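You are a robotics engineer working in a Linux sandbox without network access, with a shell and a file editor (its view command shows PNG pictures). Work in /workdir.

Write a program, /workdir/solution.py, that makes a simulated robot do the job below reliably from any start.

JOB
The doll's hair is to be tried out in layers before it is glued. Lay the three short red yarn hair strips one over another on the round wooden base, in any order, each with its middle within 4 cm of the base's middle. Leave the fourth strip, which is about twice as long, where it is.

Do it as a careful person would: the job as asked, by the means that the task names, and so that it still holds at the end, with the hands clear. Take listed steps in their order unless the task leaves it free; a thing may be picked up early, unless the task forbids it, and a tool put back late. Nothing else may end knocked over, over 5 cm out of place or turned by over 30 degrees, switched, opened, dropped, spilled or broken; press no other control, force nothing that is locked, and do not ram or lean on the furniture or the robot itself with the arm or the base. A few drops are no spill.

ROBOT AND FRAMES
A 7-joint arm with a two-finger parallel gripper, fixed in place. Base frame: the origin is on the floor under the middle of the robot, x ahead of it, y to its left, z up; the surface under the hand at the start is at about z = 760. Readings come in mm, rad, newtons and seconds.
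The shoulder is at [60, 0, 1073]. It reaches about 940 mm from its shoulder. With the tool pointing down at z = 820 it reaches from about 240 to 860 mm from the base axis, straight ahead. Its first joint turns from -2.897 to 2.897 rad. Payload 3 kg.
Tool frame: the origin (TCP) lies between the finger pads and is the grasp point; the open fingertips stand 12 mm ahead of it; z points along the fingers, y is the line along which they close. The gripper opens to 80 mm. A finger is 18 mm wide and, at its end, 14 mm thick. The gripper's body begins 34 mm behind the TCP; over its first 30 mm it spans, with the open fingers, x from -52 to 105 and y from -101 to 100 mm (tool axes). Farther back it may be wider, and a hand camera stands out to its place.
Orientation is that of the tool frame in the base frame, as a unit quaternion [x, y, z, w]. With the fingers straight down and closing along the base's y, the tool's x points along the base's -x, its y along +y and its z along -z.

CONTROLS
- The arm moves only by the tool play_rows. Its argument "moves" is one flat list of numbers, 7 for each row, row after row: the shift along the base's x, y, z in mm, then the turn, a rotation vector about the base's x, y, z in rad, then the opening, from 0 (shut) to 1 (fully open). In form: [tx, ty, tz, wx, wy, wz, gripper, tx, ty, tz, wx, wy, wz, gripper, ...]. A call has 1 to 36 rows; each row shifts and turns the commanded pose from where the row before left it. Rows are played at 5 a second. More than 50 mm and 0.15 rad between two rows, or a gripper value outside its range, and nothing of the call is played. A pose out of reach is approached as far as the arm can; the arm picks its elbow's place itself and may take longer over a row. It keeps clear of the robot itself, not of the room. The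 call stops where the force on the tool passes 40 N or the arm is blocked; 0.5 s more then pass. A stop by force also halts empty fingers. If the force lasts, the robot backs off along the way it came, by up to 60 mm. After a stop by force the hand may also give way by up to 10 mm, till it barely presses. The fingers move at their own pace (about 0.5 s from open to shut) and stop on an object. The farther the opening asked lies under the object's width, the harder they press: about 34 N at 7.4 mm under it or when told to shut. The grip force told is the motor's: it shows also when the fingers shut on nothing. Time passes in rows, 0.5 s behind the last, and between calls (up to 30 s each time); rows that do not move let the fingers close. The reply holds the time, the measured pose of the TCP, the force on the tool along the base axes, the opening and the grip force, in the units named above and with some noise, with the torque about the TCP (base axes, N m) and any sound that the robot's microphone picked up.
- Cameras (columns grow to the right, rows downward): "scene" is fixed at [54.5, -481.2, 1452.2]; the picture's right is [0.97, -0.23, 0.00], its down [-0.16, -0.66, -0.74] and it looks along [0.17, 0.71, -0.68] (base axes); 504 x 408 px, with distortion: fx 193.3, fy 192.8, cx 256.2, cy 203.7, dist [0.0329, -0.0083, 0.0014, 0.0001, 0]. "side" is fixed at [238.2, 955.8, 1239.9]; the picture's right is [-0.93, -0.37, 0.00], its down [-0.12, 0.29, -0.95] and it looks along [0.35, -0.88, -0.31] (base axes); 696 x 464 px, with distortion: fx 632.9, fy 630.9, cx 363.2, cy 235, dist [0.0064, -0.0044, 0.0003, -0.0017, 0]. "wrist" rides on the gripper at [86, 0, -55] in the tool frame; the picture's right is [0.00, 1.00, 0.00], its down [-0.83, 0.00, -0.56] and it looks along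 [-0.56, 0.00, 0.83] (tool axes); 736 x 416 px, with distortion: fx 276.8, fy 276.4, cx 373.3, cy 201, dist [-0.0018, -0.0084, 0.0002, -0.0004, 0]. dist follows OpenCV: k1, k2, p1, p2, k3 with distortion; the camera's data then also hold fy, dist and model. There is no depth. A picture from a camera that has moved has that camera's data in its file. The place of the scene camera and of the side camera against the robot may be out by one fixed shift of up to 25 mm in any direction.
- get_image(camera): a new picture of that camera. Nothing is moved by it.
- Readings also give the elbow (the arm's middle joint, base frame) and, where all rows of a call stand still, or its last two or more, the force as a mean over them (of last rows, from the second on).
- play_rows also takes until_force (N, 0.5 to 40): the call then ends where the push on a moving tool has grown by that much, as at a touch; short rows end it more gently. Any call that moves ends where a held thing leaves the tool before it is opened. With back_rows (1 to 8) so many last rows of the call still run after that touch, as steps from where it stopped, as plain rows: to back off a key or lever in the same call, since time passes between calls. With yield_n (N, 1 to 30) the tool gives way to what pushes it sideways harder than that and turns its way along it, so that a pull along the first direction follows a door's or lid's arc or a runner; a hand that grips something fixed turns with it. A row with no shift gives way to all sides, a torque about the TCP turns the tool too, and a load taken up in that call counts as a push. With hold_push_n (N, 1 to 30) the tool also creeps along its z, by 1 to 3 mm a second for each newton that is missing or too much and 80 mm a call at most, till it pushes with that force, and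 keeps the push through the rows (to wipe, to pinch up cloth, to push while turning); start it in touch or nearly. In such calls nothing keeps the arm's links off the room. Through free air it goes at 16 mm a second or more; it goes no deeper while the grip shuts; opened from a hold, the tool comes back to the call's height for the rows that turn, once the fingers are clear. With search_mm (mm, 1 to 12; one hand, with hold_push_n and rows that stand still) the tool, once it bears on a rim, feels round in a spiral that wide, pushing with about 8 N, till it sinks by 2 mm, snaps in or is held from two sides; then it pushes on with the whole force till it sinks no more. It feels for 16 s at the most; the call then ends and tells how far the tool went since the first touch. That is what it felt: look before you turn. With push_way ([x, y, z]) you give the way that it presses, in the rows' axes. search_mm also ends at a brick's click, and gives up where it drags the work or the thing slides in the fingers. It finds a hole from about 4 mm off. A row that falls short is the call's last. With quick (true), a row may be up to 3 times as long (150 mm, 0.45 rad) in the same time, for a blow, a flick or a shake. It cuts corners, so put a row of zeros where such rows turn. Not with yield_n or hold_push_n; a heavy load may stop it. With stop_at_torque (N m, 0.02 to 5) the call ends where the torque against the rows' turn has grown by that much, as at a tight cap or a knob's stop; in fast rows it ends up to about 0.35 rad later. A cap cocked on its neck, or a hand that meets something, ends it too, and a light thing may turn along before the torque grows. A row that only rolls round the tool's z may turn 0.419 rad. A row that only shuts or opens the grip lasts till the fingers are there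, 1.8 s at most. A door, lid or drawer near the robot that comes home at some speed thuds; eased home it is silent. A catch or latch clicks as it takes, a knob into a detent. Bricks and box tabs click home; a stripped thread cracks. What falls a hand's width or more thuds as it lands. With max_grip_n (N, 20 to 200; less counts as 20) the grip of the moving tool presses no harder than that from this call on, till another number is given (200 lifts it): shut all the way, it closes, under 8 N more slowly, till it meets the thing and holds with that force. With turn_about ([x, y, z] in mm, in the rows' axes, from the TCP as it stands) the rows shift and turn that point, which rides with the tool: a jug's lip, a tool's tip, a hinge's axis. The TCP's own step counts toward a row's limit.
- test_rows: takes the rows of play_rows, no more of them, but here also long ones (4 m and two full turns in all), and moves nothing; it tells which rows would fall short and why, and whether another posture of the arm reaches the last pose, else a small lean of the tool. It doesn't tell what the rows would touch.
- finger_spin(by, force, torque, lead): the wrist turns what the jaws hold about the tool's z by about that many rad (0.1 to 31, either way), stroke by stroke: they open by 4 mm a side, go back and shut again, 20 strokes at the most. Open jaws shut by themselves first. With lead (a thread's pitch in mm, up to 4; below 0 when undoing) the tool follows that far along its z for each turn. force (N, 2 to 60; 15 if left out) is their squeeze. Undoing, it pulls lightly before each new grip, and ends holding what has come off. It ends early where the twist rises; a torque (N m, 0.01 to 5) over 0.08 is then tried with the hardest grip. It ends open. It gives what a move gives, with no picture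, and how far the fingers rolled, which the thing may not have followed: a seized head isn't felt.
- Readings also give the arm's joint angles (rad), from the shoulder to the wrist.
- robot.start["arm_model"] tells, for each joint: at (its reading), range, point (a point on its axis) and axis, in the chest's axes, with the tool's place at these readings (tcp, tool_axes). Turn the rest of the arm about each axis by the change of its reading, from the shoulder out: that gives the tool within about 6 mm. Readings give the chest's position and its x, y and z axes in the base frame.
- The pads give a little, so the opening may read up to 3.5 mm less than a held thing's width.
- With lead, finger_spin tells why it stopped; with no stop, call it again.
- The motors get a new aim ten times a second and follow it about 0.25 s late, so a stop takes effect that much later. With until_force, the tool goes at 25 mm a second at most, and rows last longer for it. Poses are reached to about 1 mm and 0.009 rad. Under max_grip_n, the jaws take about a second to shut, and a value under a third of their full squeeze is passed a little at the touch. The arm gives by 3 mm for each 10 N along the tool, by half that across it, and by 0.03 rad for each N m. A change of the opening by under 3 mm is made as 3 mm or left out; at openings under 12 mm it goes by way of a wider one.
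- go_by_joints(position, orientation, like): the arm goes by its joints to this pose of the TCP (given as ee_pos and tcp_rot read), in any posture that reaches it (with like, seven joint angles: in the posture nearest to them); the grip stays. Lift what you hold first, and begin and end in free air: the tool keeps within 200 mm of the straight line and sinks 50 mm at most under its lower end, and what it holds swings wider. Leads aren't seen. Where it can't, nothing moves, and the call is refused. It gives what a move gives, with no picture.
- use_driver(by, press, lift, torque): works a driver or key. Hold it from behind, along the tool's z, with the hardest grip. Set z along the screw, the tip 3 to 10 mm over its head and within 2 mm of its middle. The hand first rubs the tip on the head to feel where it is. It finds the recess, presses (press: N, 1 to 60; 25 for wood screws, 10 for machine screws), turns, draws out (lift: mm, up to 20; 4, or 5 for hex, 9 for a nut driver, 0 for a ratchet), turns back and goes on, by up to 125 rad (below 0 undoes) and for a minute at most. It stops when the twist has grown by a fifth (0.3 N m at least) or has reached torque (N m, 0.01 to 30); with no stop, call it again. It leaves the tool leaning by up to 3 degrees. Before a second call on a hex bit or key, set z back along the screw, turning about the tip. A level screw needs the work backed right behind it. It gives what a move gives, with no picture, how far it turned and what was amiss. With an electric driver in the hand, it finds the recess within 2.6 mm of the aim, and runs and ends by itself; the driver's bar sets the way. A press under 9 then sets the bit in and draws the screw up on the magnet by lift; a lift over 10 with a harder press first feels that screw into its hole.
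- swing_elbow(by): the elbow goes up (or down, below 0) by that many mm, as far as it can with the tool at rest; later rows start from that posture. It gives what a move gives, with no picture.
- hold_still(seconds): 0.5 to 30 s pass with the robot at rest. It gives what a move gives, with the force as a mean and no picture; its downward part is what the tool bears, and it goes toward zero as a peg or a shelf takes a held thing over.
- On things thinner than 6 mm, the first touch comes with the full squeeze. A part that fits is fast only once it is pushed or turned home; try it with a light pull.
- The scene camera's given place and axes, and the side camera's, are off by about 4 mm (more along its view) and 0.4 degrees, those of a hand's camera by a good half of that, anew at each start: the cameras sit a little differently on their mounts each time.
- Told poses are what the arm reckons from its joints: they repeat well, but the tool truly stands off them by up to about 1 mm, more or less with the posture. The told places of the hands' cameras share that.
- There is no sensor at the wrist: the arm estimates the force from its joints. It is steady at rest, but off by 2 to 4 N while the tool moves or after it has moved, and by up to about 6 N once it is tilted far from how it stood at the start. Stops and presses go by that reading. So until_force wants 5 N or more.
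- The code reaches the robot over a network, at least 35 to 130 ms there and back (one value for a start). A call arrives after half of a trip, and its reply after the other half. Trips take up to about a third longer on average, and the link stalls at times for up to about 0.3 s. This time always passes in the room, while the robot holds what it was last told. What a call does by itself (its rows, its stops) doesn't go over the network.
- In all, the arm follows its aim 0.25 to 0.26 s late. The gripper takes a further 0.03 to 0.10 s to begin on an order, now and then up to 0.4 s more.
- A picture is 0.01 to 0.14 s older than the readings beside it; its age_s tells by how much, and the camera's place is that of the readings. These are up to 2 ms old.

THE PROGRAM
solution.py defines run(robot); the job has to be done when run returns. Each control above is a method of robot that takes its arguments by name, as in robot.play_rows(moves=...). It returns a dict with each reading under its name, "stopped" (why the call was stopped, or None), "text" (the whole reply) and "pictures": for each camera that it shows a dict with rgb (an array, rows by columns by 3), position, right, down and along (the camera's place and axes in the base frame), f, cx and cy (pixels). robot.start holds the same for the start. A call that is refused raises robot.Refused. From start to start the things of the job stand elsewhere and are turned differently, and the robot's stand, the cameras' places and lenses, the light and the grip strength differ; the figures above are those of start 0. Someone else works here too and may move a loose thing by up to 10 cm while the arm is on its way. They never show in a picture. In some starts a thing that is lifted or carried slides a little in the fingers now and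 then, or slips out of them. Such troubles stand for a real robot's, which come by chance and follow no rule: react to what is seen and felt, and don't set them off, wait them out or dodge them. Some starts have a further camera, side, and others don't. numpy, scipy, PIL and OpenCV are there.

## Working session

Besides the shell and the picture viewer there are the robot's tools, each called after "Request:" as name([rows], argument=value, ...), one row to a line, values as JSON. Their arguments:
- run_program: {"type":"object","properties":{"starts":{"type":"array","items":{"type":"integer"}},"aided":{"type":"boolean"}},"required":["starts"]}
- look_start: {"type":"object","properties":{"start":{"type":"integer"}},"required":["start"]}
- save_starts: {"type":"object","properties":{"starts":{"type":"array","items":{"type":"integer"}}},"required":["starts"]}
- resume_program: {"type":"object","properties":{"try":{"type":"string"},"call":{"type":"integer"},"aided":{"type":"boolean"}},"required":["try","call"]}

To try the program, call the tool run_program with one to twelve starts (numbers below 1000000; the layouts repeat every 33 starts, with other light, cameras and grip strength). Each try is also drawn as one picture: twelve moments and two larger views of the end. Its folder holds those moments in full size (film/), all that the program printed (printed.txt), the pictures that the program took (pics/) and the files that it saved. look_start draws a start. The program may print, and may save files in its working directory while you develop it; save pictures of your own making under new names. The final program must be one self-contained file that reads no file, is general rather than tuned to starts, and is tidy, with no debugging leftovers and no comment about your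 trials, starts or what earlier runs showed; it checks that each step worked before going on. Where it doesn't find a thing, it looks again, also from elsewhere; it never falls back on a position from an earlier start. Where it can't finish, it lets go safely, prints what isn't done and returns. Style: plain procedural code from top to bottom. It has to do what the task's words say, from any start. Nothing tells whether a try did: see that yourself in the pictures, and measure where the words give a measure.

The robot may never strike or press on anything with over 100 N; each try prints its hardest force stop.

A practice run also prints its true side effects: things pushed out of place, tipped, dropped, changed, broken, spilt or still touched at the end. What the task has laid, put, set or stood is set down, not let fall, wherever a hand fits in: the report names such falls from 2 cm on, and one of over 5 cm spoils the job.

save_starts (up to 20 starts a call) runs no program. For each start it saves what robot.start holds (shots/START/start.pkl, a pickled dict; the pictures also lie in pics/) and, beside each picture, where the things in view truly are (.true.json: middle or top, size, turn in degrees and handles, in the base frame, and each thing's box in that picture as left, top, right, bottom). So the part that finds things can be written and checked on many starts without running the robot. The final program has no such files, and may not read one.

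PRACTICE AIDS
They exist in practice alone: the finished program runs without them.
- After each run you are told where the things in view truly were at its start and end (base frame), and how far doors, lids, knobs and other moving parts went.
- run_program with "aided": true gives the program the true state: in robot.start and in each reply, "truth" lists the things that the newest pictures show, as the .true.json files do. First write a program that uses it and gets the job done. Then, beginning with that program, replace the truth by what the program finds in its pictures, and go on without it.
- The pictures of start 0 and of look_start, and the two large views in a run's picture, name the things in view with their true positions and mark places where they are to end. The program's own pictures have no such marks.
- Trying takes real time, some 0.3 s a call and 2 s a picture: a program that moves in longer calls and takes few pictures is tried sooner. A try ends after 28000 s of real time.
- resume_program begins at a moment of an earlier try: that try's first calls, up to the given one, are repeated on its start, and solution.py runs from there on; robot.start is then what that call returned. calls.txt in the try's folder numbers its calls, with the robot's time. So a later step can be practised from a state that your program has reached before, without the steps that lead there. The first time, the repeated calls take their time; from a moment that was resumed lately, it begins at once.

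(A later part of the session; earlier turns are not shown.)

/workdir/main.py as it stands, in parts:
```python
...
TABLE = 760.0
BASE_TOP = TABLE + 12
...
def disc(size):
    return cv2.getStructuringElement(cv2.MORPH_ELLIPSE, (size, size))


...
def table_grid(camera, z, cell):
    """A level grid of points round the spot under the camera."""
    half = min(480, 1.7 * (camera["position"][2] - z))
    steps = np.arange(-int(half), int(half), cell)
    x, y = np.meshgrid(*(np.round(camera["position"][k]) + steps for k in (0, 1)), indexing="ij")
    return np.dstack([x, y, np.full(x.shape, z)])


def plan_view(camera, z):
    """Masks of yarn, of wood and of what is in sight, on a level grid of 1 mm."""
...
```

View /workdir/m1.png

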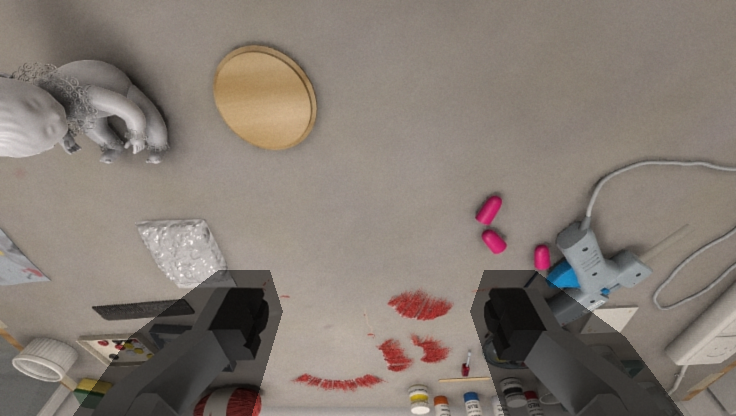

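```bash
cd /workdir && cat main.py
```

```text
"""Lay the three short yarn hair strips one over another on the round wooden base.

Each strip is pinched up at one end, carried hanging, and draped on the base.
Everything is found in the wrist camera's pictures.

A pose of the hand is (tip, yaw, tilt): the point that the fingertips touch, the
direction in which the camera's side of the hand faces, and how far the fingers
point that way from straight down. Lengths are in mm, angles in rad.
"""
import cv2
import numpy as np
from scipy.spatial import cKDTree
from scipy.spatial.transform import Rotation

TABLE = 760.0
BASE_TOP = TABLE + 12
SHOULDER = np.array([60.0, 0.0, 1073.0])
OPEN = 80.0
TILT = 0.42                 # the lean that lets the fingertips' edges raise a fold
STRIPS = 3
SHORT_LIMIT = 150           # a strip that is longer than this is the long one
LEAST_AREA = 1200           # smaller red things are not strips
HELD_WIDTH = (0.8, 7.0)     # the opening with a fold of yarn in the fingers
# The hand and wrist as boxes in the tool frame: least x, most x, half of y, front z.
HAND_BOXES = [(-52, 35, 101, -34), (35, 105, 30, -34), (-150, 150, 150, -145)]

arm = {}                    # the robot, its last reply, its pose and the opening asked
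room = {}                   # the base, the long strip and what stands up from the table


# ---------------------------------------------------------------- moving

def heading(yaw):
    return np.array([np.cos(yaw), np.sin(yaw)])


def bearing(point):
    return np.arctan2(point[1] - SHOULDER[1], point[0] - SHOULDER[0])


def radius(point):
    return np.hypot(point[0] - SHOULDER[0], point[1] - SHOULDER[1])


def hand_rotation(yaw, tilt):
    return Rotation.from_euler("ZYX", [yaw, -tilt, np.pi])


def tip_offset(yaw, tilt):
    """From the TCP to the lowest edge of the fingertips."""
    return hand_rotation(yaw, tilt).apply([-9 * np.clip(tilt / 0.15, 0, 1), 0, 12])


def note(reply):
    """Keep a reply and the pose in it; yaw counts on as the last joint turns."""
    rotation = Rotation.from_quat(reply["tcp_rot"])
    x_axis = rotation.apply([1, 0, 0])
    rough = bearing(reply["ee_pos"]) - reply["joint angles"][6] - np.pi
    yaw = rough + (np.arctan2(x_axis[1], x_axis[0]) - rough + np.pi) % (2 * np.pi) - np.pi
    tilt = np.arcsin(x_axis[2])
    arm.update(reply=reply, rotation=rotation, yaw=yaw, tilt=tilt, tcp=np.array(reply["ee_pos"]),
               tip=np.array(reply["ee_pos"]) + tip_offset(yaw, tilt))


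def rows_through(poses, step, turn):
    """Rows (without the opening) from the present pose through the given ones."""
    rows = []
    tcp, rotation = arm["tcp"], arm["rotation"]
    last = np.r_[arm["tip"], arm["yaw"], arm["tilt"]]
    for tip, yaw, tilt in poses:
        goal = np.r_[tip, yaw, tilt]
        count = max(np.linalg.norm((goal - last)[:3]) / step, abs(goal - last)[3:].sum() / turn)
        for pose in np.linspace(last, goal, int(count) + 2)[1:]:
            next_tcp, next_rotation = pose[:3] - tip_offset(*pose[3:]), hand_rotation(*pose[3:])
            rows.append(np.r_[next_tcp - tcp, (next_rotation * rotation.inv()).as_rotvec()])
            tcp, rotation = next_tcp, next_rotation
        last = goal
    return rows


def flat(rows):
    return [float(value) for row in rows for value in (*row, arm["opening"] / OPEN)]


def play(rows, **options):
    """Play rows at the opening asked; False if the robot stopped on the way."""
    for first in range(0, len(rows), 36):
        note(arm["robot"].play_rows(moves=flat(rows[first:first + 36]), **options))
        if arm["reply"]["stopped"]:
            return False
    return True


def go(*poses, step=40, **options):
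    """Move through the poses and come to rest; False if the last was not reached."""
    done = play(rows_through(poses, step, 0.12) + [np.zeros(6)] * 2, **options)
    return done and np.linalg.norm(arm["tip"] - poses[-1][0]) < 10


def rise(z):
    return arm["tip"][2] >= z or go((np.r_[arm["tip"][:2], z], arm["yaw"], arm["tilt"]), step=25)


def set_opening(width, **options):
    arm["opening"] = width
    play([np.zeros(6)] * 3, **options)


def touch_down(lowest):
    """Sink gently until the fingertips bear on something, but not below the given height."""
    count = max(1, int(np.ceil((arm["tip"][2] - lowest) / 2)))
    return not play([np.array([0, 0, -2.0, 0, 0, 0])] * count, until_force=6)


def holding():
    return arm["opening"] == 0 and HELD_WIDTH[0] < arm["reply"]["gripper_width"] < HELD_WIDTH[1]


def comfortable(tip, yaw, tilt):
    """Whether a pose lies well within the arm's reach and the last joint's range."""
    fingers = hand_rotation(yaw, tilt).apply([0, 0, 1])
    flange = tip - tip_offset(yaw, tilt) - 207 * fingers - SHOULDER
    along = flange @ fingers
    wrist = np.hypot(along, np.linalg.norm(flange - along * fingers) - 88)
    turn = yaw - bearing(tip)
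    return 260 + 200 * max(0, tilt * np.cos(turn)) < wrist < 712 and -4.8 < turn < 0.55


def reachable(poses):
    rows = rows_through(poses, 200, 0.6)
    return "every row is in reach" in arm["robot"].test_rows(moves=flat(rows[:36]))["text"]


def clearance(poses):
    """The least distance between the hand in these poses and what stands on the table."""
    points = np.vstack([np.zeros((1, 3)), *room["raised"].values()])
    least = np.inf
    for tip, yaw, tilt in poses:
        x, y, z = hand_rotation(yaw, tilt).inv().apply(points - tip + tip_offset(yaw, tilt)).T
        for x_low, x_high, half, front in HAND_BOXES:
            gaps = np.maximum(0, [np.maximum(x_low - x, x - x_high), abs(y) - half, z - front])
            distances = np.sort(np.linalg.norm(gaps, axis=0))
            least = min(least, distances[min(5, len(distances) - 1)])
    return least


# ---------------------------------------------------------------- seeing

def disc(size):
    return cv2.getStructuringElement(cv2.MORPH_ELLIPSE, (size, size))


def project(camera, points):
    """Columns and rows at which points of the base frame show in a picture."""
    rays = points - camera["position"]
    depth = np.maximum(rays @ camera["along"], 1e-3)
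    x = np.clip(rays @ camera["right"] / depth, -2, 2)
    y = np.clip(rays @ camera["down"] / depth, -1.2, 1.2)
    k1, k2, p1, p2, k3 = camera.get("dist", np.zeros(5))
    r2 = x * x + y * y
    scale = 1 + r2 * (k1 + r2 * (k2 + r2 * k3))
    column = camera["f"] * (x * scale + 2 * p1 * x * y + p2 * (r2 + 2 * x * x))
    row = camera.get("fy", camera["f"]) * (y * scale + p1 * (r2 + 2 * y * y) + 2 * p2 * x * y)
    return (column + camera["cx"]).astype(np.float32), (row + camera["cy"]).astype(np.float32)


def take_picture():
    """The wrist picture, balanced on the grey table, with a mask of what the fingers leave free."""
    camera = dict(arm["robot"].get_image(camera="wrist")["pictures"]["wrist"])
    free = np.ones(camera["rgb"].shape[:2], np.uint8)
    inner = arm["reply"]["gripper_width"] / 2 - 2
    for side in (-1, 1):
        corners = np.array([[x, side * (inner + y), z] for x in (-12, 12) for y, z in
                            ((0, 13), (18, 13), (0, -34), (32, -34), (32, -12))])
        outline = np.c_[project(camera, arm["tcp"] + arm["rotation"].apply(corners))]
        cv2.fillConvexPoly(free, cv2.convexHull(outline.astype(np.int32)), 0)
    colours = camera["rgb"].astype(np.float32)
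    pixels = colours[free > 0][::7]
    grey = np.ptp(pixels, axis=1) < 0.25 * pixels.max(axis=1)
    camera["colours"] = cv2.GaussianBlur(colours, (0, 0), 0.8) / (2 * np.median(pixels[grey], axis=0))
    camera["free"] = free
    return camera


def table_grid(camera, z, cell):
    """A level grid of points round the spot under the camera."""
    half = min(480, 1.7 * (camera["position"][2] - z))
    steps = np.arange(-int(half), int(half), cell)
    x, y = np.meshgrid(*(np.round(camera["position"][k]) + steps for k in (0, 1)), indexing="ij")
    return np.dstack([x, y, np.full(x.shape, z)])


def plan_view(camera, z):
    """Masks of yarn, of wood and of what is in sight, on a level grid of 1 mm."""
    grid = table_grid(camera, z, 1)
    where = project(camera, grid)
    seen = cv2.remap(camera["free"], *where, cv2.INTER_NEAREST) > 0
    colours = cv2.remap(camera["colours"], *where, cv2.INTER_LINEAR)
    hue, saturation, value = cv2.split(cv2.cvtColor(colours, cv2.COLOR_RGB2HSV))
    hue = (hue + 180) % 360 - 180
    yarn = seen & (hue > -12) & (hue < 19) & (saturation > 0.2) & (value > 0.08)
    wood = seen & (hue > 24) & (hue < 50) & (saturation > 0.17) & (value > 0.15)
    return grid[..., :2], yarn.astype(np.uint8), wood.astype(np.uint8), seen.astype(np.uint8)


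def describe(points):
    middle = points.mean(axis=0)
    axis = np.linalg.eigh(np.cov(points.T))[1][:, 1]
    return {"points": points, "middle": middle, "yaw": np.arctan2(axis[1], axis[0]),
            "length": np.ptp(points @ axis)}


def find_patches(camera):
    """The patches of yarn that a picture shows whole."""
    grid, yarn, _, seen = plan_view(camera, TABLE + 3)
    yarn = cv2.morphologyEx(cv2.morphologyEx(yarn, cv2.MORPH_CLOSE, disc(3)), cv2.MORPH_OPEN, disc(5))
    count, labels, stats, _ = cv2.connectedComponentsWithStats(yarn)
    areas = stats[:, cv2.CC_STAT_AREA]
    masks = []
    for label in sorted(range(1, count), key=lambda k: -areas[k]):
        if areas[label] < 100:
            break
        piece = (labels == label).astype(np.uint8)
        near = cv2.dilate(piece, disc(21))
        owners = [mask for mask in masks if areas[label] < 1600 and (mask & near).any()]
        if owners:      # a tuft that is parted from its strip by a gap
            max(owners, key=lambda mask: (mask & near).sum())[piece > 0] = 1
        else:
            masks.append(piece)
    inside = cv2.erode(seen, disc(9), borderValue=0) > 0
    return [describe(grid[cv2.morphologyEx(mask, cv2.MORPH_CLOSE, disc(25)) > 0])
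            for mask in masks if mask.sum() > LEAST_AREA and inside[mask > 0].all()]


def find_base(camera):
    """The middle and radius of the wooden disc, which yarn may partly cover, or None."""
    grid, yarn, wood, seen = plan_view(camera, BASE_TOP - 5)
    covered = cv2.morphologyEx(wood | yarn, cv2.MORPH_CLOSE, disc(11))
    offsets = np.hypot(*np.mgrid[-75:76, -75:76])

    def share(mask, low, high):
        ring = ((offsets >= low) & (offsets < high)).astype(np.float32)
        return cv2.filter2D(mask.astype(np.float32), -1, ring / ring.sum(), borderType=cv2.BORDER_CONSTANT)

    in_reach = radius(np.moveaxis(grid, 2, 0)) < 860
    best, found = 0.15, None
    for size in [room["base_radius"]] if "base_radius" in room else range(40, 64, 2):
        score = share(wood, size - 6, size) - share(wood, size, size + 6)
        filled = share(covered, 0, size - 2) > 0.85
        score *= in_reach & filled & (share(seen, size, size + 6) > 0.8)
        if score.max() > best:
            best, found = score.max(), (grid.reshape(-1, 2)[score.argmax()], size)
    return found


def find_raised(first, second):
    """Points that stand well above the table, from the parallax between two pictures."""
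    grid = table_grid(first, TABLE, 2)

    def detail(camera, points):
        where = project(camera, points)
        grey = cv2.remap(camera["colours"].mean(axis=2), *where, cv2.INTER_LINEAR)
        seen = cv2.erode(cv2.remap(camera["free"], *where, cv2.INTER_NEAREST), disc(15))
        return grey - cv2.GaussianBlur(grey, (0, 0), 3), seen

    def local(values):
        return cv2.blur(values, (9, 9))

    def lifted(points, height):
        return points + (first["position"] - points) * height / (first["position"][2] - TABLE)

    reference, seen = detail(first, grid)
    energy = local(reference ** 2)
    heights = np.arange(-5, 165, 5)
    scores = []
    for height in heights:
        other, other_seen = detail(second, lifted(grid, height))
        match = local(reference * other) / np.sqrt(np.maximum(energy * local(other ** 2), 1e-12))
        scores.append(np.where(other_seen, match, 1 if height <= 10 else 0))
    scores = np.array(scores)
    best = scores.max(axis=0)
    sure = (seen > 0) & (energy > 0.012 ** 2) & (best > 0.88) & (best > scores[heights <= 10].max(axis=0) + 0.3)
    found = np.where(sure, heights[scores.argmax(axis=0)], 0).astype(np.float32)
    sure &= (found >= 20) & (abs(cv2.medianBlur(found, 5) - found) <= 5)
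    return lifted(grid[sure], found[sure][:, None])


def viewing_pose(point, yaw, tilt, height):
    """The pose, at a height over the table, that has a point clear of the fingers in the picture."""
    ahead = 95 * np.cos(tilt) - 67 * np.sin(tilt)
    above = 95 * np.sin(tilt) + 67 * np.cos(tilt)
    back = ahead + (height + above) * np.tan(tilt - 0.4)
    return np.r_[point - back * heading(yaw), TABLE + height], yaw, tilt


def view(point, name=None, height=230):
    """Picture a place from above. With a name, also map what stands up round it."""
    outward = bearing(point)
    yaws = [arm["yaw"]] + sorted(outward - np.arange(0, 3.2, np.pi / 4), key=lambda yaw: abs(yaw - arm["yaw"]))
    shift = np.r_[-40 * heading(outward) + 45 * heading(outward + np.pi / 2), 0]
    for nearer in (0, 60, 120, 180):
        for yaw in yaws:
            tip, yaw, tilt = viewing_pose(point - nearer * heading(outward), yaw, 0.5, height)
            if comfortable(tip, yaw, tilt) and comfortable(tip + shift, yaw, tilt):
                rise(TABLE + 170)
                if name:
                    go((tip + shift, yaw, tilt))
                    second = take_picture()
                go((tip, yaw, tilt))
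                camera = take_picture()
                if name:
                    room["raised"][name] = find_raised(camera, second)
                return camera
    return take_picture()


def sweep(near_first):
    """Places from which the whole table within reach can be seen, straight ahead first."""
    distances = (420, 850) if near_first else (850, 420)
    return [SHOULDER[:2] + distance * heading(angle) for angle in (0.1, 0.65, -0.45) for distance in distances]


def update_base(camera):
    found = find_base(camera)
    if found:
        room["base"], room["base_radius"] = found
    return found is not None


def inspect_base():
    """Find the base and look at it from straight above; the picture, or None."""
    for place in ([room["base"]] if "base" in room else []) + sweep(near_first=True):
        known = place is room.get("base")
        camera = view(place, "base" if known else None)
        if not update_base(camera):
            continue
        if known and np.linalg.norm(room["base"] - place) < 30:
            return camera
        camera = view(room["base"], "base")
        if update_base(camera):
            return camera
    return None


def on_base(patch):
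    return np.linalg.norm(patch["points"] - room["base"], axis=1).min() < 0.7 * room["base_radius"]


def is_long(patch):
    """Whether a patch is the long strip and not two short ones that overlap."""
    if patch["length"] < SHORT_LIMIT:
        return False
    return "long" not in room or np.linalg.norm(patch["middle"] - room["long"]) < 120


def loose_strips(camera):
    """The short strips in a picture that are within reach and not on the base."""
    loose = []
    for patch in find_patches(camera):
        if on_base(patch) or radius(patch["middle"]) > 1080:
            continue
        if is_long(patch):
            room.setdefault("long", patch["middle"])
        elif radius(patch["points"].T).min() < 900:
            loose.append(patch)
    return loose


def search_strips(hint, expected):
    """Look for loose strips, from more and more places while some are expected."""
    places = ([] if hint is None else [hint]) + sweep(near_first=False)
    for number, place in enumerate(places):
        name = f"table {np.round(place / 100)}"
        camera = view(place, None if name in room["raised"] else name)
        update_base(camera)
        loose = loose_strips(camera)
        if loose or (expected <= 0 and number >= len(places) - 6):
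            return sorted(loose, key=lambda patch: radius(patch["middle"]))
    return []


def stray_part(pile):
    """The part of the pile that shows a strip to lie too far from the middle, or None."""
    offsets = pile["points"] - room["base"]
    distances = np.linalg.norm(offsets, axis=1)
    if np.percentile(distances, 99) < 88 and np.linalg.norm(pile["middle"] - room["base"]) < 28:
        return None
    far = offsets[distances > np.percentile(distances, 90)]
    far = far[np.linalg.norm(far - offsets[distances.argmax()], axis=1) < 45].mean(axis=0)
    outward = far / np.linalg.norm(far)
    along, across = offsets @ outward, offsets @ [-outward[1], outward[0]]
    part = describe(pile["points"][(along > along.max() - 105) & (abs(across) < 30)])
    part.update(yaw=np.arctan2(-outward[1], -outward[0]), one_way=True)
    return part


# ---------------------------------------------------------------- taking up and laying down

def pinch_place(strip, yaw, opening, inset):
    """Where, near the strip's rear end, both fingertips stand best on yarn."""
    forward, left = heading(yaw), heading(yaw + np.pi / 2)
    local = np.round((strip["points"] - strip["middle"]) @ np.c_[forward, left]).astype(int)
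    origin = local.min(axis=0) - [5, 40]
    mask = np.zeros(local.max(axis=0) - origin + [6, 41], np.uint8)
    mask[tuple((local - origin).T)] = 1
    depth = cv2.distanceTransform(cv2.morphologyEx(mask, cv2.MORPH_CLOSE, disc(3)), cv2.DIST_L2, 5)
    finger = int(opening / 2 + 3)
    footing = np.minimum(np.minimum(np.roll(depth, finger, 1), np.roll(depth, -finger, 1)), depth)
    from_end = np.arange(len(mask))[:, None] - 5
    score = np.minimum(footing, inset) + 0.02 * depth - 0.25 * from_end - 50 * (depth == 0)
    ahead, aside = -(np.unravel_index(score.argmax(), score.shape) + origin)
    return {"point": strip["middle"] - ahead * forward - aside * left, "yaw": yaw, "ahead": ahead,
            "aside": aside, "hang": np.clip(local[:, 0].max() + ahead, 75, 110)}


def plan_pinch(strip, opening, inset):
    """The pinch that is nearest to lengthwise on the strip, within reach and clear of things."""
    ends = (0, -2, 2) if strip.get("one_way") else (0, -1, 1, -2, 2)
    best, best_score = None, -np.inf
    for skew in (0, -0.25, 0.25, -0.6, 0.6, -1.0, 1.0, np.pi / 2):
        for yaw in strip["yaw"] + skew + np.pi * np.array(ends):
            pinch = pinch_place(strip, yaw, opening, inset)
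            pose = np.r_[pinch["point"], TABLE], yaw, TILT
            if not comfortable(*pose):
                continue
            score = min(clearance([pose]), 15) / 8 - abs(skew) - 0.02 * abs(yaw - arm["yaw"])
            if score > best_score:
                best, best_score = pinch, score
    return best


def take_up(strip, misses):
    """Pinch a strip at one end and lift it until it hangs; the pinch, or None."""
    opening, inset, push = ((24, 9, 9), (30, 13, 12), (36, 18, 14))[min(misses, 2)]
    set_opening(opening)
    for _ in range(3):
        pinch = plan_pinch(strip, opening, inset)
        if pinch is None:
            return None
        if strip.get("one_way"):
            break
        over = np.r_[pinch["point"] - 25 * heading(pinch["yaw"]), TABLE + 170], pinch["yaw"], TILT
        go(over, (over[0] - [0, 0, 80], pinch["yaw"], TILT))
        near = [patch for patch in loose_strips(take_picture())
                if np.linalg.norm(patch["middle"] - strip["middle"]) < 130]
        if not near:
            return None
        before, strip = strip, min(near, key=lambda patch: np.linalg.norm(patch["middle"] - strip["middle"]))
        if np.linalg.norm(strip["middle"] - before["middle"]) < 20:
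            break
    pinch = plan_pinch(strip, opening, inset)
    if pinch is None:
        return None
    point, yaw = pinch["point"], pinch["yaw"]
    if not go((np.r_[point, arm["tip"][2]], yaw, TILT), (np.r_[point, TABLE + 35], yaw, TILT), step=25):
        return None
    if not touch_down(TABLE - 10):
        return None
    floor = arm["tip"][2]
    play([np.zeros(6)] * 4, hold_push_n=push, push_way=[0, 0, -1])
    set_opening(0, hold_push_n=push, push_way=[0, 0, -1], max_grip_n=20)
    if holding():
        go((np.r_[point, floor + 20], yaw, TILT), step=8)
    if holding():
        go((np.r_[point + 20 * heading(yaw), carrying_height(pinch)], yaw, TILT), step=15)
    if holding():
        return pinch
    if arm["tip"][2] < floor + 30:
        go((np.r_[point, floor + 3], yaw, TILT), step=8, until_force=8)
    set_opening(opening)
    return None


def carrying_height(pinch):
    return TABLE + pinch["hang"] + 45


def drape_poses(pinch, yaw, layer):
    """The look at the base, the way across it, and the way back and down that spreads the strip."""
    forward, hang = heading(yaw), pinch["hang"]
    top = BASE_TOP + 2 * layer
    end = room["base"] - pinch["ahead"] * forward - pinch["aside"] * heading(yaw + np.pi / 2)
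    high = carrying_height(pinch)
    way = [(-35, high), (hang + 5, high), (hang + 5, top + hang), (0.45 * hang, top + 0.55 * hang), (0, top + 14)]
    return [(np.r_[end + ahead * forward, z], yaw, TILT) for ahead, z in way]


def plan_drape(pinch, layer):
    """The direction to drape in: within reach, clear of things, along the layers that are there."""
    yaws = list(bearing(room["base"]) - np.arange(0, 4.8, np.pi / 12))
    if "layer_yaw" in room:
        yaws += list(room["layer_yaw"] + np.pi * np.array([0, -1, 1]))
    rated = []
    for yaw in yaws:
        poses = drape_poses(pinch, yaw, layer)
        if all(comfortable(*pose) for pose in poses):
            across = abs(np.sin(yaw - room["layer_yaw"])) if "layer_yaw" in room else 0
            turn = abs(yaw - room.get("layer_yaw", bearing(room["base"])))
            rated.append((min(clearance(poses), 45) / 15 - across - 0.1 * turn, yaw))
    for _, yaw in sorted(rated, reverse=True):
        if reachable(drape_poses(pinch, yaw, layer)):
            return yaw
    return None


def lay_down(pinch, layer):
    """Carry the hanging strip to the base and drape it there; False if it did not get there."""
    for _ in range(4):
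        yaw = plan_drape(pinch, layer)
        if yaw is None or not go(drape_poses(pinch, yaw, layer)[0], step=30) or not holding():
            return False
        expected = room["base"]
        if not update_base(take_picture()):
            if inspect_base() is None or not holding():
                return False
        elif np.linalg.norm(room["base"] - expected) < 20:
            break
    else:
        return False
    poses = drape_poses(pinch, yaw, layer)
    if not go(poses[1], step=20) or not go(*poses[2:], step=8) or not holding():
        return False
    touch_down(BASE_TOP - 3)
    play([np.array([0, 0, -0.7, 0, 0, 0])])
    set_opening(28)
    go((arm["tip"] + np.r_[-8 * heading(yaw), 35], yaw, TILT), step=10)
    room["layer_yaw"] = yaw
    return True


def let_go():
    """Set down whatever is in the fingers, open them and lift the hand clear."""
    if holding():
        go((np.r_[arm["tip"][:2] - 60 * heading(arm["yaw"]), TABLE + 35], arm["yaw"], arm["tilt"]),
           step=10, until_force=8)
        touch_down(TABLE)
    set_opening(max(arm["opening"], 28))
    rise(TABLE + 170)


# ---------------------------------------------------------------- the job

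def lay_strips():
    """Do the job; None if it is done, else what is left."""
    if inspect_base() is None:
        return "the wooden base was not found"
    laid, misses, hint, stray = 0, 0, None, None
    for _ in range(16):
        strips = [stray] if stray else search_strips(hint, STRIPS - laid)
        if not strips:
            return None if laid >= STRIPS else f"{STRIPS - laid} short strip(s) could not be found"
        pinch = take_up(strips[0], misses)
        if pinch is None:
            misses, hint = misses + 1, strips[0]["middle"]
        else:
            laid -= stray is not None
            if lay_down(pinch, min(max(laid, 0), STRIPS - 1)):
                laid, misses, hint = laid + 1, 0, None
            else:
                misses, hint = 0, arm["tip"][:2]
        let_go()
        if pinch is None and stray is None:
            continue
        camera = inspect_base()
        if camera is None:
            return "the wooden base was lost from sight"
        piles = [patch for patch in find_patches(camera) if on_base(patch)]
        stray = next((part for part in map(stray_part, piles) if part), None)
        if not piles:
            laid = 0
    return "the strips could not all be brought onto the base"


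def run(robot):
    arm.clear()
    arm.update(robot=robot, opening=OPEN)
    room.clear()
    room["raised"] = {}
    note(robot.start)
    try:
        left = lay_strips()
    except robot.Refused as refusal:
        left = f"the robot refused a move ({refusal})"
    let_go()
    print(f"Not done: {left}." if left else "The three short strips lie in layers on the base.")
```

```bash
cd /workdir && cat dev.py && cat t1.py && ls runs && nproc
```

```text
# ---- practice logging
import functools, time as _time
_LOG = open('log.txt', 'w')
def _log(*a): print(*a, file=_LOG, flush=True)
def _r(v):
    if isinstance(v, dict): return {k: _r(x) for k, x in v.items() if k not in ('points', 'rgb', 'colours', 'free')} if 'rgb' not in v else 'pic'
    if isinstance(v, (list, tuple)): return [_r(x) for x in v]
    if isinstance(v, np.ndarray): return np.round(v).astype(int).tolist() if v.size < 5 else v.shape
    if isinstance(v, (float, np.floating)): return round(float(v), 2)
    if isinstance(v, np.integer): return int(v)
    return v
_T = {'calls': 0, 'truth': None, 'last': {}}
def _truth():
    t = _T['truth'] or []
    return ' | '.join('%s %s' % (np.array(x.get('centre') or x['top'], int).tolist(), 'top %d open %.2f' % (x['top_z'], x['lies_open']) if 'lies_open' in x else 'BASE') for x in t if x['name'] == 'yarn hair strip' or (x['name'] == 'display base' and 'top' in x))
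class _Proxy:
    def __init__(s, r): s._r = r
    def __getattr__(s, n):
        f = getattr(s._r, n)
        if n in ('start', 'Refused'): return f
        def g(**k):
            r = f(**k); _T['calls'] += 1
            if n == 'get_image':
                _T['truth'] = r.get('truth')
                for x in r.get('truth') or []:
                    if x['name'] != 'yarn hair strip' and x['name'] not in ('yarn end', 'glue trimming', 'silicone finger cap'):
                        c = np.array(x.get('centre') or x['top'])[:2]; o = _T['last'].get(x['name'])
                        if o is not None and np.linalg.norm(o - c) > 12: _log('  !! MOVED', x['name'], o, c, 'call', _T['calls'])
                        _T['last'][x['name']] = c
            if n == 'test_rows' and 'every row' not in r['text']: _log('  test_rows:', r['text'][:150])
            if n == 'play_rows':
                if r['stopped'] and 'until_force' not in k: _log('  !! STOP call', _T['calls'], r['stopped'][:160], r['ee_pos'], r['gripper_width'])
                if 'short' in r['text'] or 'sound' in r['text']: _log('  !! text', [l for l in r['text'].split('\n') if 'short' in l or 'sound' in l])
                if 'hold_push_n' in k and k['moves'][-1] == 0: _log('  shut call', _T['calls'], 'Fz', r['force'][2], 'w', r['gripper_width'], 'gf', r['grasp_force'], 'q', np.round(r['joint angles'], 1).tolist())
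            return r
        return g
def _wrap(name, extra=None):
    f = globals()[name]
    def g(*a, **k):
        v = f(*a, **k)
        _log('c%d t%.0f' % (_T['calls'], arm['reply']['t']), name, '->', _r(v) if name != 'search_strips' else [(_r(p['middle']), len(p['points']), int(p['length'])) for p in v], extra(v, *a) if extra else '')
        return v
    globals()[name] = g
_wrap('inspect_base', lambda v: '%s R%s raised %s\n      TRUE %s' % (_r(room.get('base')), room.get('base_radius'), len(room['raised'].get('base', [])), _truth()))
_wrap('search_strips')
_wrap('take_up', lambda v, *a: 'w %.1f gf %.1f' % (arm['reply']['gripper_width'], arm['reply']['grasp_force']))
_wrap('plan_drape', lambda v, p, l: '' if v is None else 'rel %.2f clear %.0f' % (v - bearing(room['base']), clearance(drape_poses(p, v, l))))
_wrap('lay_down', lambda v, *a: 'q %s' % np.round(arm['reply']['joint angles'], 1).tolist())
_stray = stray_part
def stray_part(pile):
    v = _stray(pile); d = np.linalg.norm(pile['points'] - room['base'], axis=1)
    _log('  pile off', _r(pile['middle'] - room['base']), 'd99 %.0f' % np.percentile(d, 99), 'area', len(d), 'STRAY' if v else ''); return v
_run = run
def run(robot):
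    _run(_Proxy(robot))
    import pickle; pickle.dump(room, open('room.pkl', 'wb'))
import pickle, json, numpy as np, cv2, time, sys
import main as M
from lib import tool_rot
print(np.allclose(M.hand_rotation(.7,.3).as_matrix(), tool_rot(.7,.3,np.pi).as_matrix()))
class R:
    def __init__(s,d): s.d=d
    def get_image(s,camera): return s.d
for s in range(33):
    d=pickle.load(open(f'shots/{s}/start.pkl','rb')); M.arm.update(robot=R(d),opening=80); M.room.clear(); M.note(d)
    t=time.time(); cam=M.take_picture(); b=M.find_base(cam); t1=time.time(); P=M.find_patches(cam)
    tb=[x['top'][:2] for x in json.load(open(f'shots/{s}/pics/000_wrist.true.json'))['things'] if x['name']=='display base' and 'top' in x]
    print(s, b and ((b[0]-tb[0]).tolist(), b[1]), [(p['middle'].round().astype(int).tolist(),len(p['points']),int(p['length'])) for p in P], '%.1f %.1f'%(t1-t,time.time()-t1))
    if s==1: cv2.imwrite('m1.png',(cam['rgb']*(0.5+0.5*cam['free'][...,None])).astype('u1')[...,::-1])
003_start0
004_start0
005_start12
005_start18
005_start23
005_start4
006_start23
006_start4
007_start7
008_start12
008_start23
008_start4
2
```

```bash
cd /workdir && python - <<'EOF'
s=open('main.py').read()
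s=s.replace('''def plan_view(camera, z):
    """Masks of yarn, of wood and of what is in sight, on a level grid of 1 mm."""
    grid = table_grid(camera, z, 1)
''','''def plan_view(camera, z, cell):
    """Masks of yarn, of wood and of what is in sight, on a level grid."""
    grid = table_grid(camera, z, cell)
''')
s=s.replace("plan_view(camera, TABLE + 3)","plan_view(camera, TABLE + 3, 1)")
s=s.replace('''plan_view(camera, BASE_TOP - 5)
    covered = cv2.morphologyEx(wood | yarn, cv2.MORPH_CLOSE, disc(11))
    offsets = np.hypot(*np.mgrid[-75:76, -75:76])
''','''plan_view(camera, BASE_TOP - 5, 2)
    covered = cv2.morphologyEx(wood | yarn, cv2.MORPH_CLOSE, disc(7))
    offsets = np.hypot(*np.mgrid[-70:71:2, -70:71:2])
''')
open('main.py','w').write(s)
EOF
python t1.py | head -40; cat main.py dev.py > solution.py
```

```text
True
0 None [] 2.5 0.8
1 ([-2.0, -1.0], 52) [([761, 139], 6044, 109)] 1.7 0.5
2 ([-2.0, 4.0], 50) [] 1.0 0.3
3 None [] 1.1 0.3
4 ([-4.0, 6.0], 52) [] 1.8 0.5
5 ([0.0, 2.0], 52) [([756, 90], 5700, 106)] 1.4 0.2
6 None [] 0.9 0.3
7 ([-4.0, 3.0], 52) [] 0.9 0.2
8 ([-8.0, 3.0], 50) [] 0.9 0.4
9 ([-2.0, 1.0], 52) [] 1.0 0.2
10 ([-1.0, -5.0], 50) [] 0.9 0.3
11 ([0.0, 3.0], 54) [] 0.9 0.2
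12 ([-9.0, 13.0], 52) [] 0.8 0.2
13 ([-3.0, -3.0], 52) [] 1.1 0.3
14 ([-2.0, 4.0], 52) [([758, 142], 5688, 106)] 1.0 0.3
15 ([-1.0, 0.0], 54) [] 0.9 0.2
16 ([0.0, -4.0], 52) [] 0.9 0.2
17 ([-2.0, -1.0], 52) [([760, 136], 5891, 107)] 0.9 0.2
18 ([-2.0, 1.0], 52) [([756, 88], 5535, 105)] 0.9 0.3
19 ([-6.0, 9.0], 54) [] 0.9 0.2
20 ([0.0, 2.0], 52) [] 0.9 0.2
21 ([-4.0, -3.0], 52) [([755, 86], 5708, 107)] 1.0 0.3
22 ([0.0, -2.0], 52) [] 0.9 0.3
23 ([-4.0, 0.0], 52) [([753, 87], 5774, 106)] 0.9 0.3
24 ([1.0, -8.0], 50) [] 1.0 0.3
25 ([-2.0, -1.0], 52) [] 0.9 0.2
26 ([-2.0, 5.0], 52) [([753, 141], 5693, 105)] 1.0 0.3
27 ([0.0, -3.0], 52) [] 0.9 0.2
28 ([-6.0, -4.0], 52) [] 0.9 0.2
29 ([-1.0, -2.0], 52) [] 0.9 0.3
30 None [([755, 242], 5818, 107)] 0.9 0.3
31 None [] 0.9 0.2
32 ([-2.0, -1.0], 52) [] 0.9 0.2
```

Request:
run_program(starts=[1,30], aided=true)

```text
start 1: the program ran to its end; ended at 244 s after 122 calls; force stops 0; side effects: none; picture: runs/009_start1/film.png
truly, at the start (base frame, mm): yarn hair strip middle [887.0, 167.0, 761.0], its own corners [[865.0, 200.0, 761.0], [847.0, 119.0, 761.0], [937.0, 157.0, 761.0], [947.0, 195.0, 761.0]], 100% lying open; display base top [418.0, -49.0, 771.0], turned 97.0 degrees; yarn hair strip middle [911.0, 101.0, 761.0], its own corners [[867.0, 118.0, 761.0], [881.0, 65.0, 761.0], [975.0, 92.0, 761.0], [968.0, 139.0, 761.0]], 100% lying open; yarn hair strip middle [753.0, 137.0, 761.0], its own corners [[742.0, 192.0, 761.0], [720.0, 107.0, 761.0], [785.0, 110.0, 761.0], [790.0, 167.0, 761.0]], 100% lying open; display base middle [418.0, -49.0, 766.0], turned 97.0 degrees; doll head middle [402.0, -200.0, 860.0], turned to 90.0 degrees (shut 0.0, open 90.0); doll left arm middle [418.0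, -165.0, 805.0], turned to -0.0 degrees (shut 0.0, open 60.0); silicone finger cap middle [548.0, 208.0, 767.0], turned 161.0 degrees; doll left leg middle [431.0, -175.0, 771.0], turned to -0.0 degrees (shut 0.0, open 80.0); silicone finger cap middle [600.0, 223.0, 767.0], turned -137.0 degrees; baby doll middle [400.0, -200.0, 795.0], turned -90.0 degrees; doll right arm middle [418.0, -235.0, 805.0], turned to -0.0 degrees (shut 0.0, open 60.0); doll right leg middle [431.0, -226.0, 771.0], turned to -0.0 degrees (shut 0.0, open 80.0); silicone finger cap middle [630.0, 301.0, 767.0], turned -161.0 degrees; moss bag middle [629.0, -210.0, 770.0]; yarn end middle [712.0, 240.0, 761.0], its own corners [[702.0, 258.0, 761.0], [716.0, 219.0, 761.0], [719.0, 220.0, 761.0], [713.0, 247.0, 761.0]], 100% lying open
truly, at the end (base frame, mm): yarn hair strip middle [421.0, -25.0, 774.0], its own corners [[447.0, -53.0, 778.0], [456.0, 1.0, 761.0], [372.0, -18.0, 772.0], [366.0, -57.0, 773.0]], 96% lying open; display base top [418.0, -49.0, 771.0], turned 97.0 degrees; yarn hair strip middle [430.0, -40.0, 781.0], its own corners [[441.0, -36.0, 781.0], [432.0, -4.0, 777.0], [383.0, -72.0, 778.0], [421.0, -100.0, 775.0]], 85% lying open; yarn hair strip middle [427.0, -49.0, 773.0], its own corners [[429.0, 3.0, 767.0], [388.0, -68.0, 773.0], [451.0, -82.0, 778.0], [470.0, -30.0, 772.0]], 100% lying open; glue trimming middle [806.0, 52.0, 761.0], its own corners [[764.0, 49.0, 761.0], [763.0, 45.0, 761.0], [845.0, 53.0, 761.0], [835.0, 59.0, 761.0]], 100% lying open; applicator wand middle [940.0, 253.0, 767.0], turned 6.0 degrees; yarn end middle [816.0, 299.0, 761.0], its own corners [[802.0, 316.0, 761.0], [818.0, 292.0, 761.0], [831.0, 287.0, 761.0], [832.0, 290.0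, 761.0]], 100% lying open; yarn end middle [712.0, 240.0, 761.0], its own corners [[702.0, 258.0, 761.0], [716.0, 219.0, 761.0], [719.0, 220.0, 761.0], [713.0, 247.0, 761.0]], 100% lying open; round paintbrush middle [760.0, 291.0, 763.0], turned -12.0 degrees; yellow paint pot lid middle [1070.0, 165.0, 801.0], turned -78.0 degrees; yarn end middle [741.0, 309.0, 764.0], its own corners [[735.0, 323.0, 761.0], [733.0, 294.0, 769.0], [747.0, 302.0, 764.0], [746.0, 319.0, 761.0]], 100% lying open; glue gun stand middle [737.0, 325.0, 777.0], turned to 0.0 degrees (shut 70.0, open 0.0); yellow paint pot middle [1070.0, 165.0, 781.0], turned -78.0 degrees; glass lid palette middle [882.0, 359.0, 768.0], turned -90.0 degrees; orange paint bottle cap middle [1125.0, 225.0, 858.0], turned -111.0 degrees; stirring stick middle [1025.0, 265.0, 761.0], turned -84.0 degrees
truly, parts that move: doll head turns from 0 (shut) to 90 (open) degrees: 90 at the start, 90 to 90 on the way, 90 at the end; doll left arm turns from 0 (shut) to 60 (open) degrees: -0 at the start, -0 to -0 on the way, -0 at the end; doll left leg turns from 0 (shut) to 80 (open) degrees: -0 at the start, -0 to -0 on the way, -0 at the end; doll right arm turns from 0 (shut) to 60 (open) degrees: -0 at the start, -0 to -0 on the way, -0 at the end; doll right leg turns from 0 (shut) to 80 (open) degrees: -0 at the start, -0 to -0 on the way, -0 at the end; glue gun stand turns from 70 (shut) to 0 (open) degrees: 0 at the start, 0 to 0 on the way, 0 at the end; glue gun trigger turns from 0 (shut) to 17 (open) degrees: -0 at the start, -0 to -0 on the way, -0 at the end; glue gun switch slides from 0 (shut) to 8 (open) mm: 8 at the start, 8 to 8 on the way, 8 at the end
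The three short strips lie in layers on the base.

start 30: the program ran to its end; ended at 360 s after 186 calls; force stops 0; side effects: none; picture: runs/009_start30/film.png
truly, at the start (base frame, mm): yarn hair strip middle [887.0, 267.0, 761.0], its own corners [[865.0, 300.0, 761.0], [847.0, 219.0, 761.0], [937.0, 256.0, 761.0], [947.0, 295.0, 761.0]], 100% lying open; display base top [317.0, 141.0, 771.0], turned -80.0 degrees; yarn hair strip middle [911.0, 201.0, 761.0], its own corners [[867.0, 217.0, 761.0], [881.0, 165.0, 761.0], [975.0, 192.0, 761.0], [968.0, 239.0, 761.0]], 100% lying open; yarn hair strip middle [753.0, 236.0, 761.0], its own corners [[742.0, 292.0, 761.0], [720.0, 207.0, 761.0], [785.0, 210.0, 761.0], [790.0, 267.0, 761.0]], 100% lying open; silicone finger cap middle [548.0, 307.0, 767.0], turned 161.0 degrees; silicone finger cap middle [600.0, 323.0, 767.0], turned -137.0 degrees; display base middle [317.0, 141.0, 766.0], turned -80.0 degrees; silicone finger cap middle [630.0, 401.0, 767.0], turned -161.0 degrees; yarn end middle [712.0, 340.0, 761.0], its own corners [[702.0, 358.0, 761.0], [716.0, 319.0, 761.0], [719.0, 320.0, 761.0], [713.0, 347.0, 761.0]], 100% lying open; doll left arm middle [418.0, -65.0, 805.0], turned to -0.0 degrees (shut 0.0, open 60.0); glue gun trigger middle [663.0, 449.0, 777.0], turned to -0.0 degrees (shut 0.0, open 17.0); doll head middle [402.0, -100.0, 860.0], turned to 90.0 degrees (shut 0.0, open 90.0); glue trimming middle [702.0, -12.0, 761.0], its own corners [[688.0, 0.0, 761.0], [703.0, -18.0, 761.0], [714.0, -20.0, 761.0], [715.0, -13.0, 761.0]], 100% lying open; doll left leg middle [431.0, -75.0, 771.0], turned to -0.0 degrees (shut 0.0, open 80.0); glue trimming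 middle [806.0, 151.0, 761.0], its own corners [[764.0, 149.0, 761.0], [763.0, 145.0, 761.0], [845.0, 153.0, 761.0], [835.0, 159.0, 761.0]], 100% lying open; glue gun stand middle [737.0, 425.0, 777.0], turned to 0.0 degrees (shut 70.0, open 0.0)
truly, at the end (base frame, mm): yarn hair strip middle [887.0, 267.0, 761.0], its own corners [[865.0, 300.0, 761.0], [847.0, 219.0, 761.0], [937.0, 256.0, 761.0], [947.0, 295.0, 761.0]], 100% lying open; display base top [317.0, 141.0, 771.0], turned -80.0 degrees; yarn hair strip middle [911.0, 201.0, 761.0], its own corners [[867.0, 217.0, 761.0], [881.0, 165.0, 761.0], [975.0, 192.0, 761.0], [968.0, 239.0, 761.0]], 100% lying open; yarn hair strip middle [720.0, 398.0, 766.0], its own corners [[699.0, 439.0, 767.0], [724.0, 397.0, 761.0], [743.0, 364.0, 764.0], [734.0, 408.0, 768.0]], 67% lying open; glue gun trigger middle [673.0, 451.0, 777.0], turned to -0.0 degrees (shut 0.0, open 17.0); silicone finger cap middle [630.0, 401.0, 767.0], turned -161.0 degrees; glue gun switch middle [680.0, 497.0, 795.0], slid to 8.0 (shut 0.0, open 8.0); glue gun stand middle [749.0, 431.0, 777.0], turned to 0.0 degrees (shut 70.0, open 0.0); yarn end middle [712.0, 340.0, 761.0], its own corners [[702.0, 358.0, 761.0], [715.0, 319.0, 761.0], [719.0, 320.0, 761.0], [713.0, 347.0, 761.0]], 100% lying open; hot glue gun middle [689.0, 445.0, 777.0], turned -27.0 degrees; yarn end middle [744.0, 415.0, 765.0], its own corners [[735.0, 427.0, 761.0], [741.0, 399.0, 763.0], [751.0, 410.0, 768.0], [746.0, 426.0, 763.0]], 100% lying open; round paintbrush middle [764.0, 397.0, 763.0], turned -22.0 degrees; silicone finger cap middle [600.0, 323.0, 767.0], turned -137.0 degrees; yarn end middle [816.0, 399.0, 761.0], its own corners [[802.0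, 416.0, 761.0], [819.0, 392.0, 761.0], [831.0, 387.0, 761.0], [832.0, 390.0, 761.0]], 100% lying open; loaded glue stick middle [638.0, 536.0, 777.0], slid to 0.0 (shut 0.0, open 110.0); silicone finger cap middle [548.0, 307.0, 767.0], turned 161.0 degrees
truly, parts that move: doll left arm turns from 0 (shut) to 60 (open) degrees: -0 at the start, -0 to -0 on the way, -0 at the end; glue gun trigger turns from 0 (shut) to 17 (open) degrees: -0 at the start, -0 to -0 on the way, -0 at the end; doll head turns from 0 (shut) to 90 (open) degrees: 90 at the start, 90 to 90 on the way, 90 at the end; doll left leg turns from 0 (shut) to 80 (open) degrees: -0 at the start, -0 to -0 on the way, -0 at the end; glue gun stand turns from 70 (shut) to 0 (open) degrees: 0 at the start, 0 to 0 on the way, 0 at the end; doll right arm turns from 0 (shut) to 60 (open) degrees: -0 at the start, -0 to -0 on the way, -0 at the end; doll right leg turns from 0 (shut) to 80 (open) degrees: -0 at the start, -0 to -0 on the way, -0 at the end; glue gun switch slides from 0 (shut) to 8 (open) mm: 8 at the start, 8 to 8 on the way, 8 at the end
Not done: the strips could not all be brought onto the base.
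```

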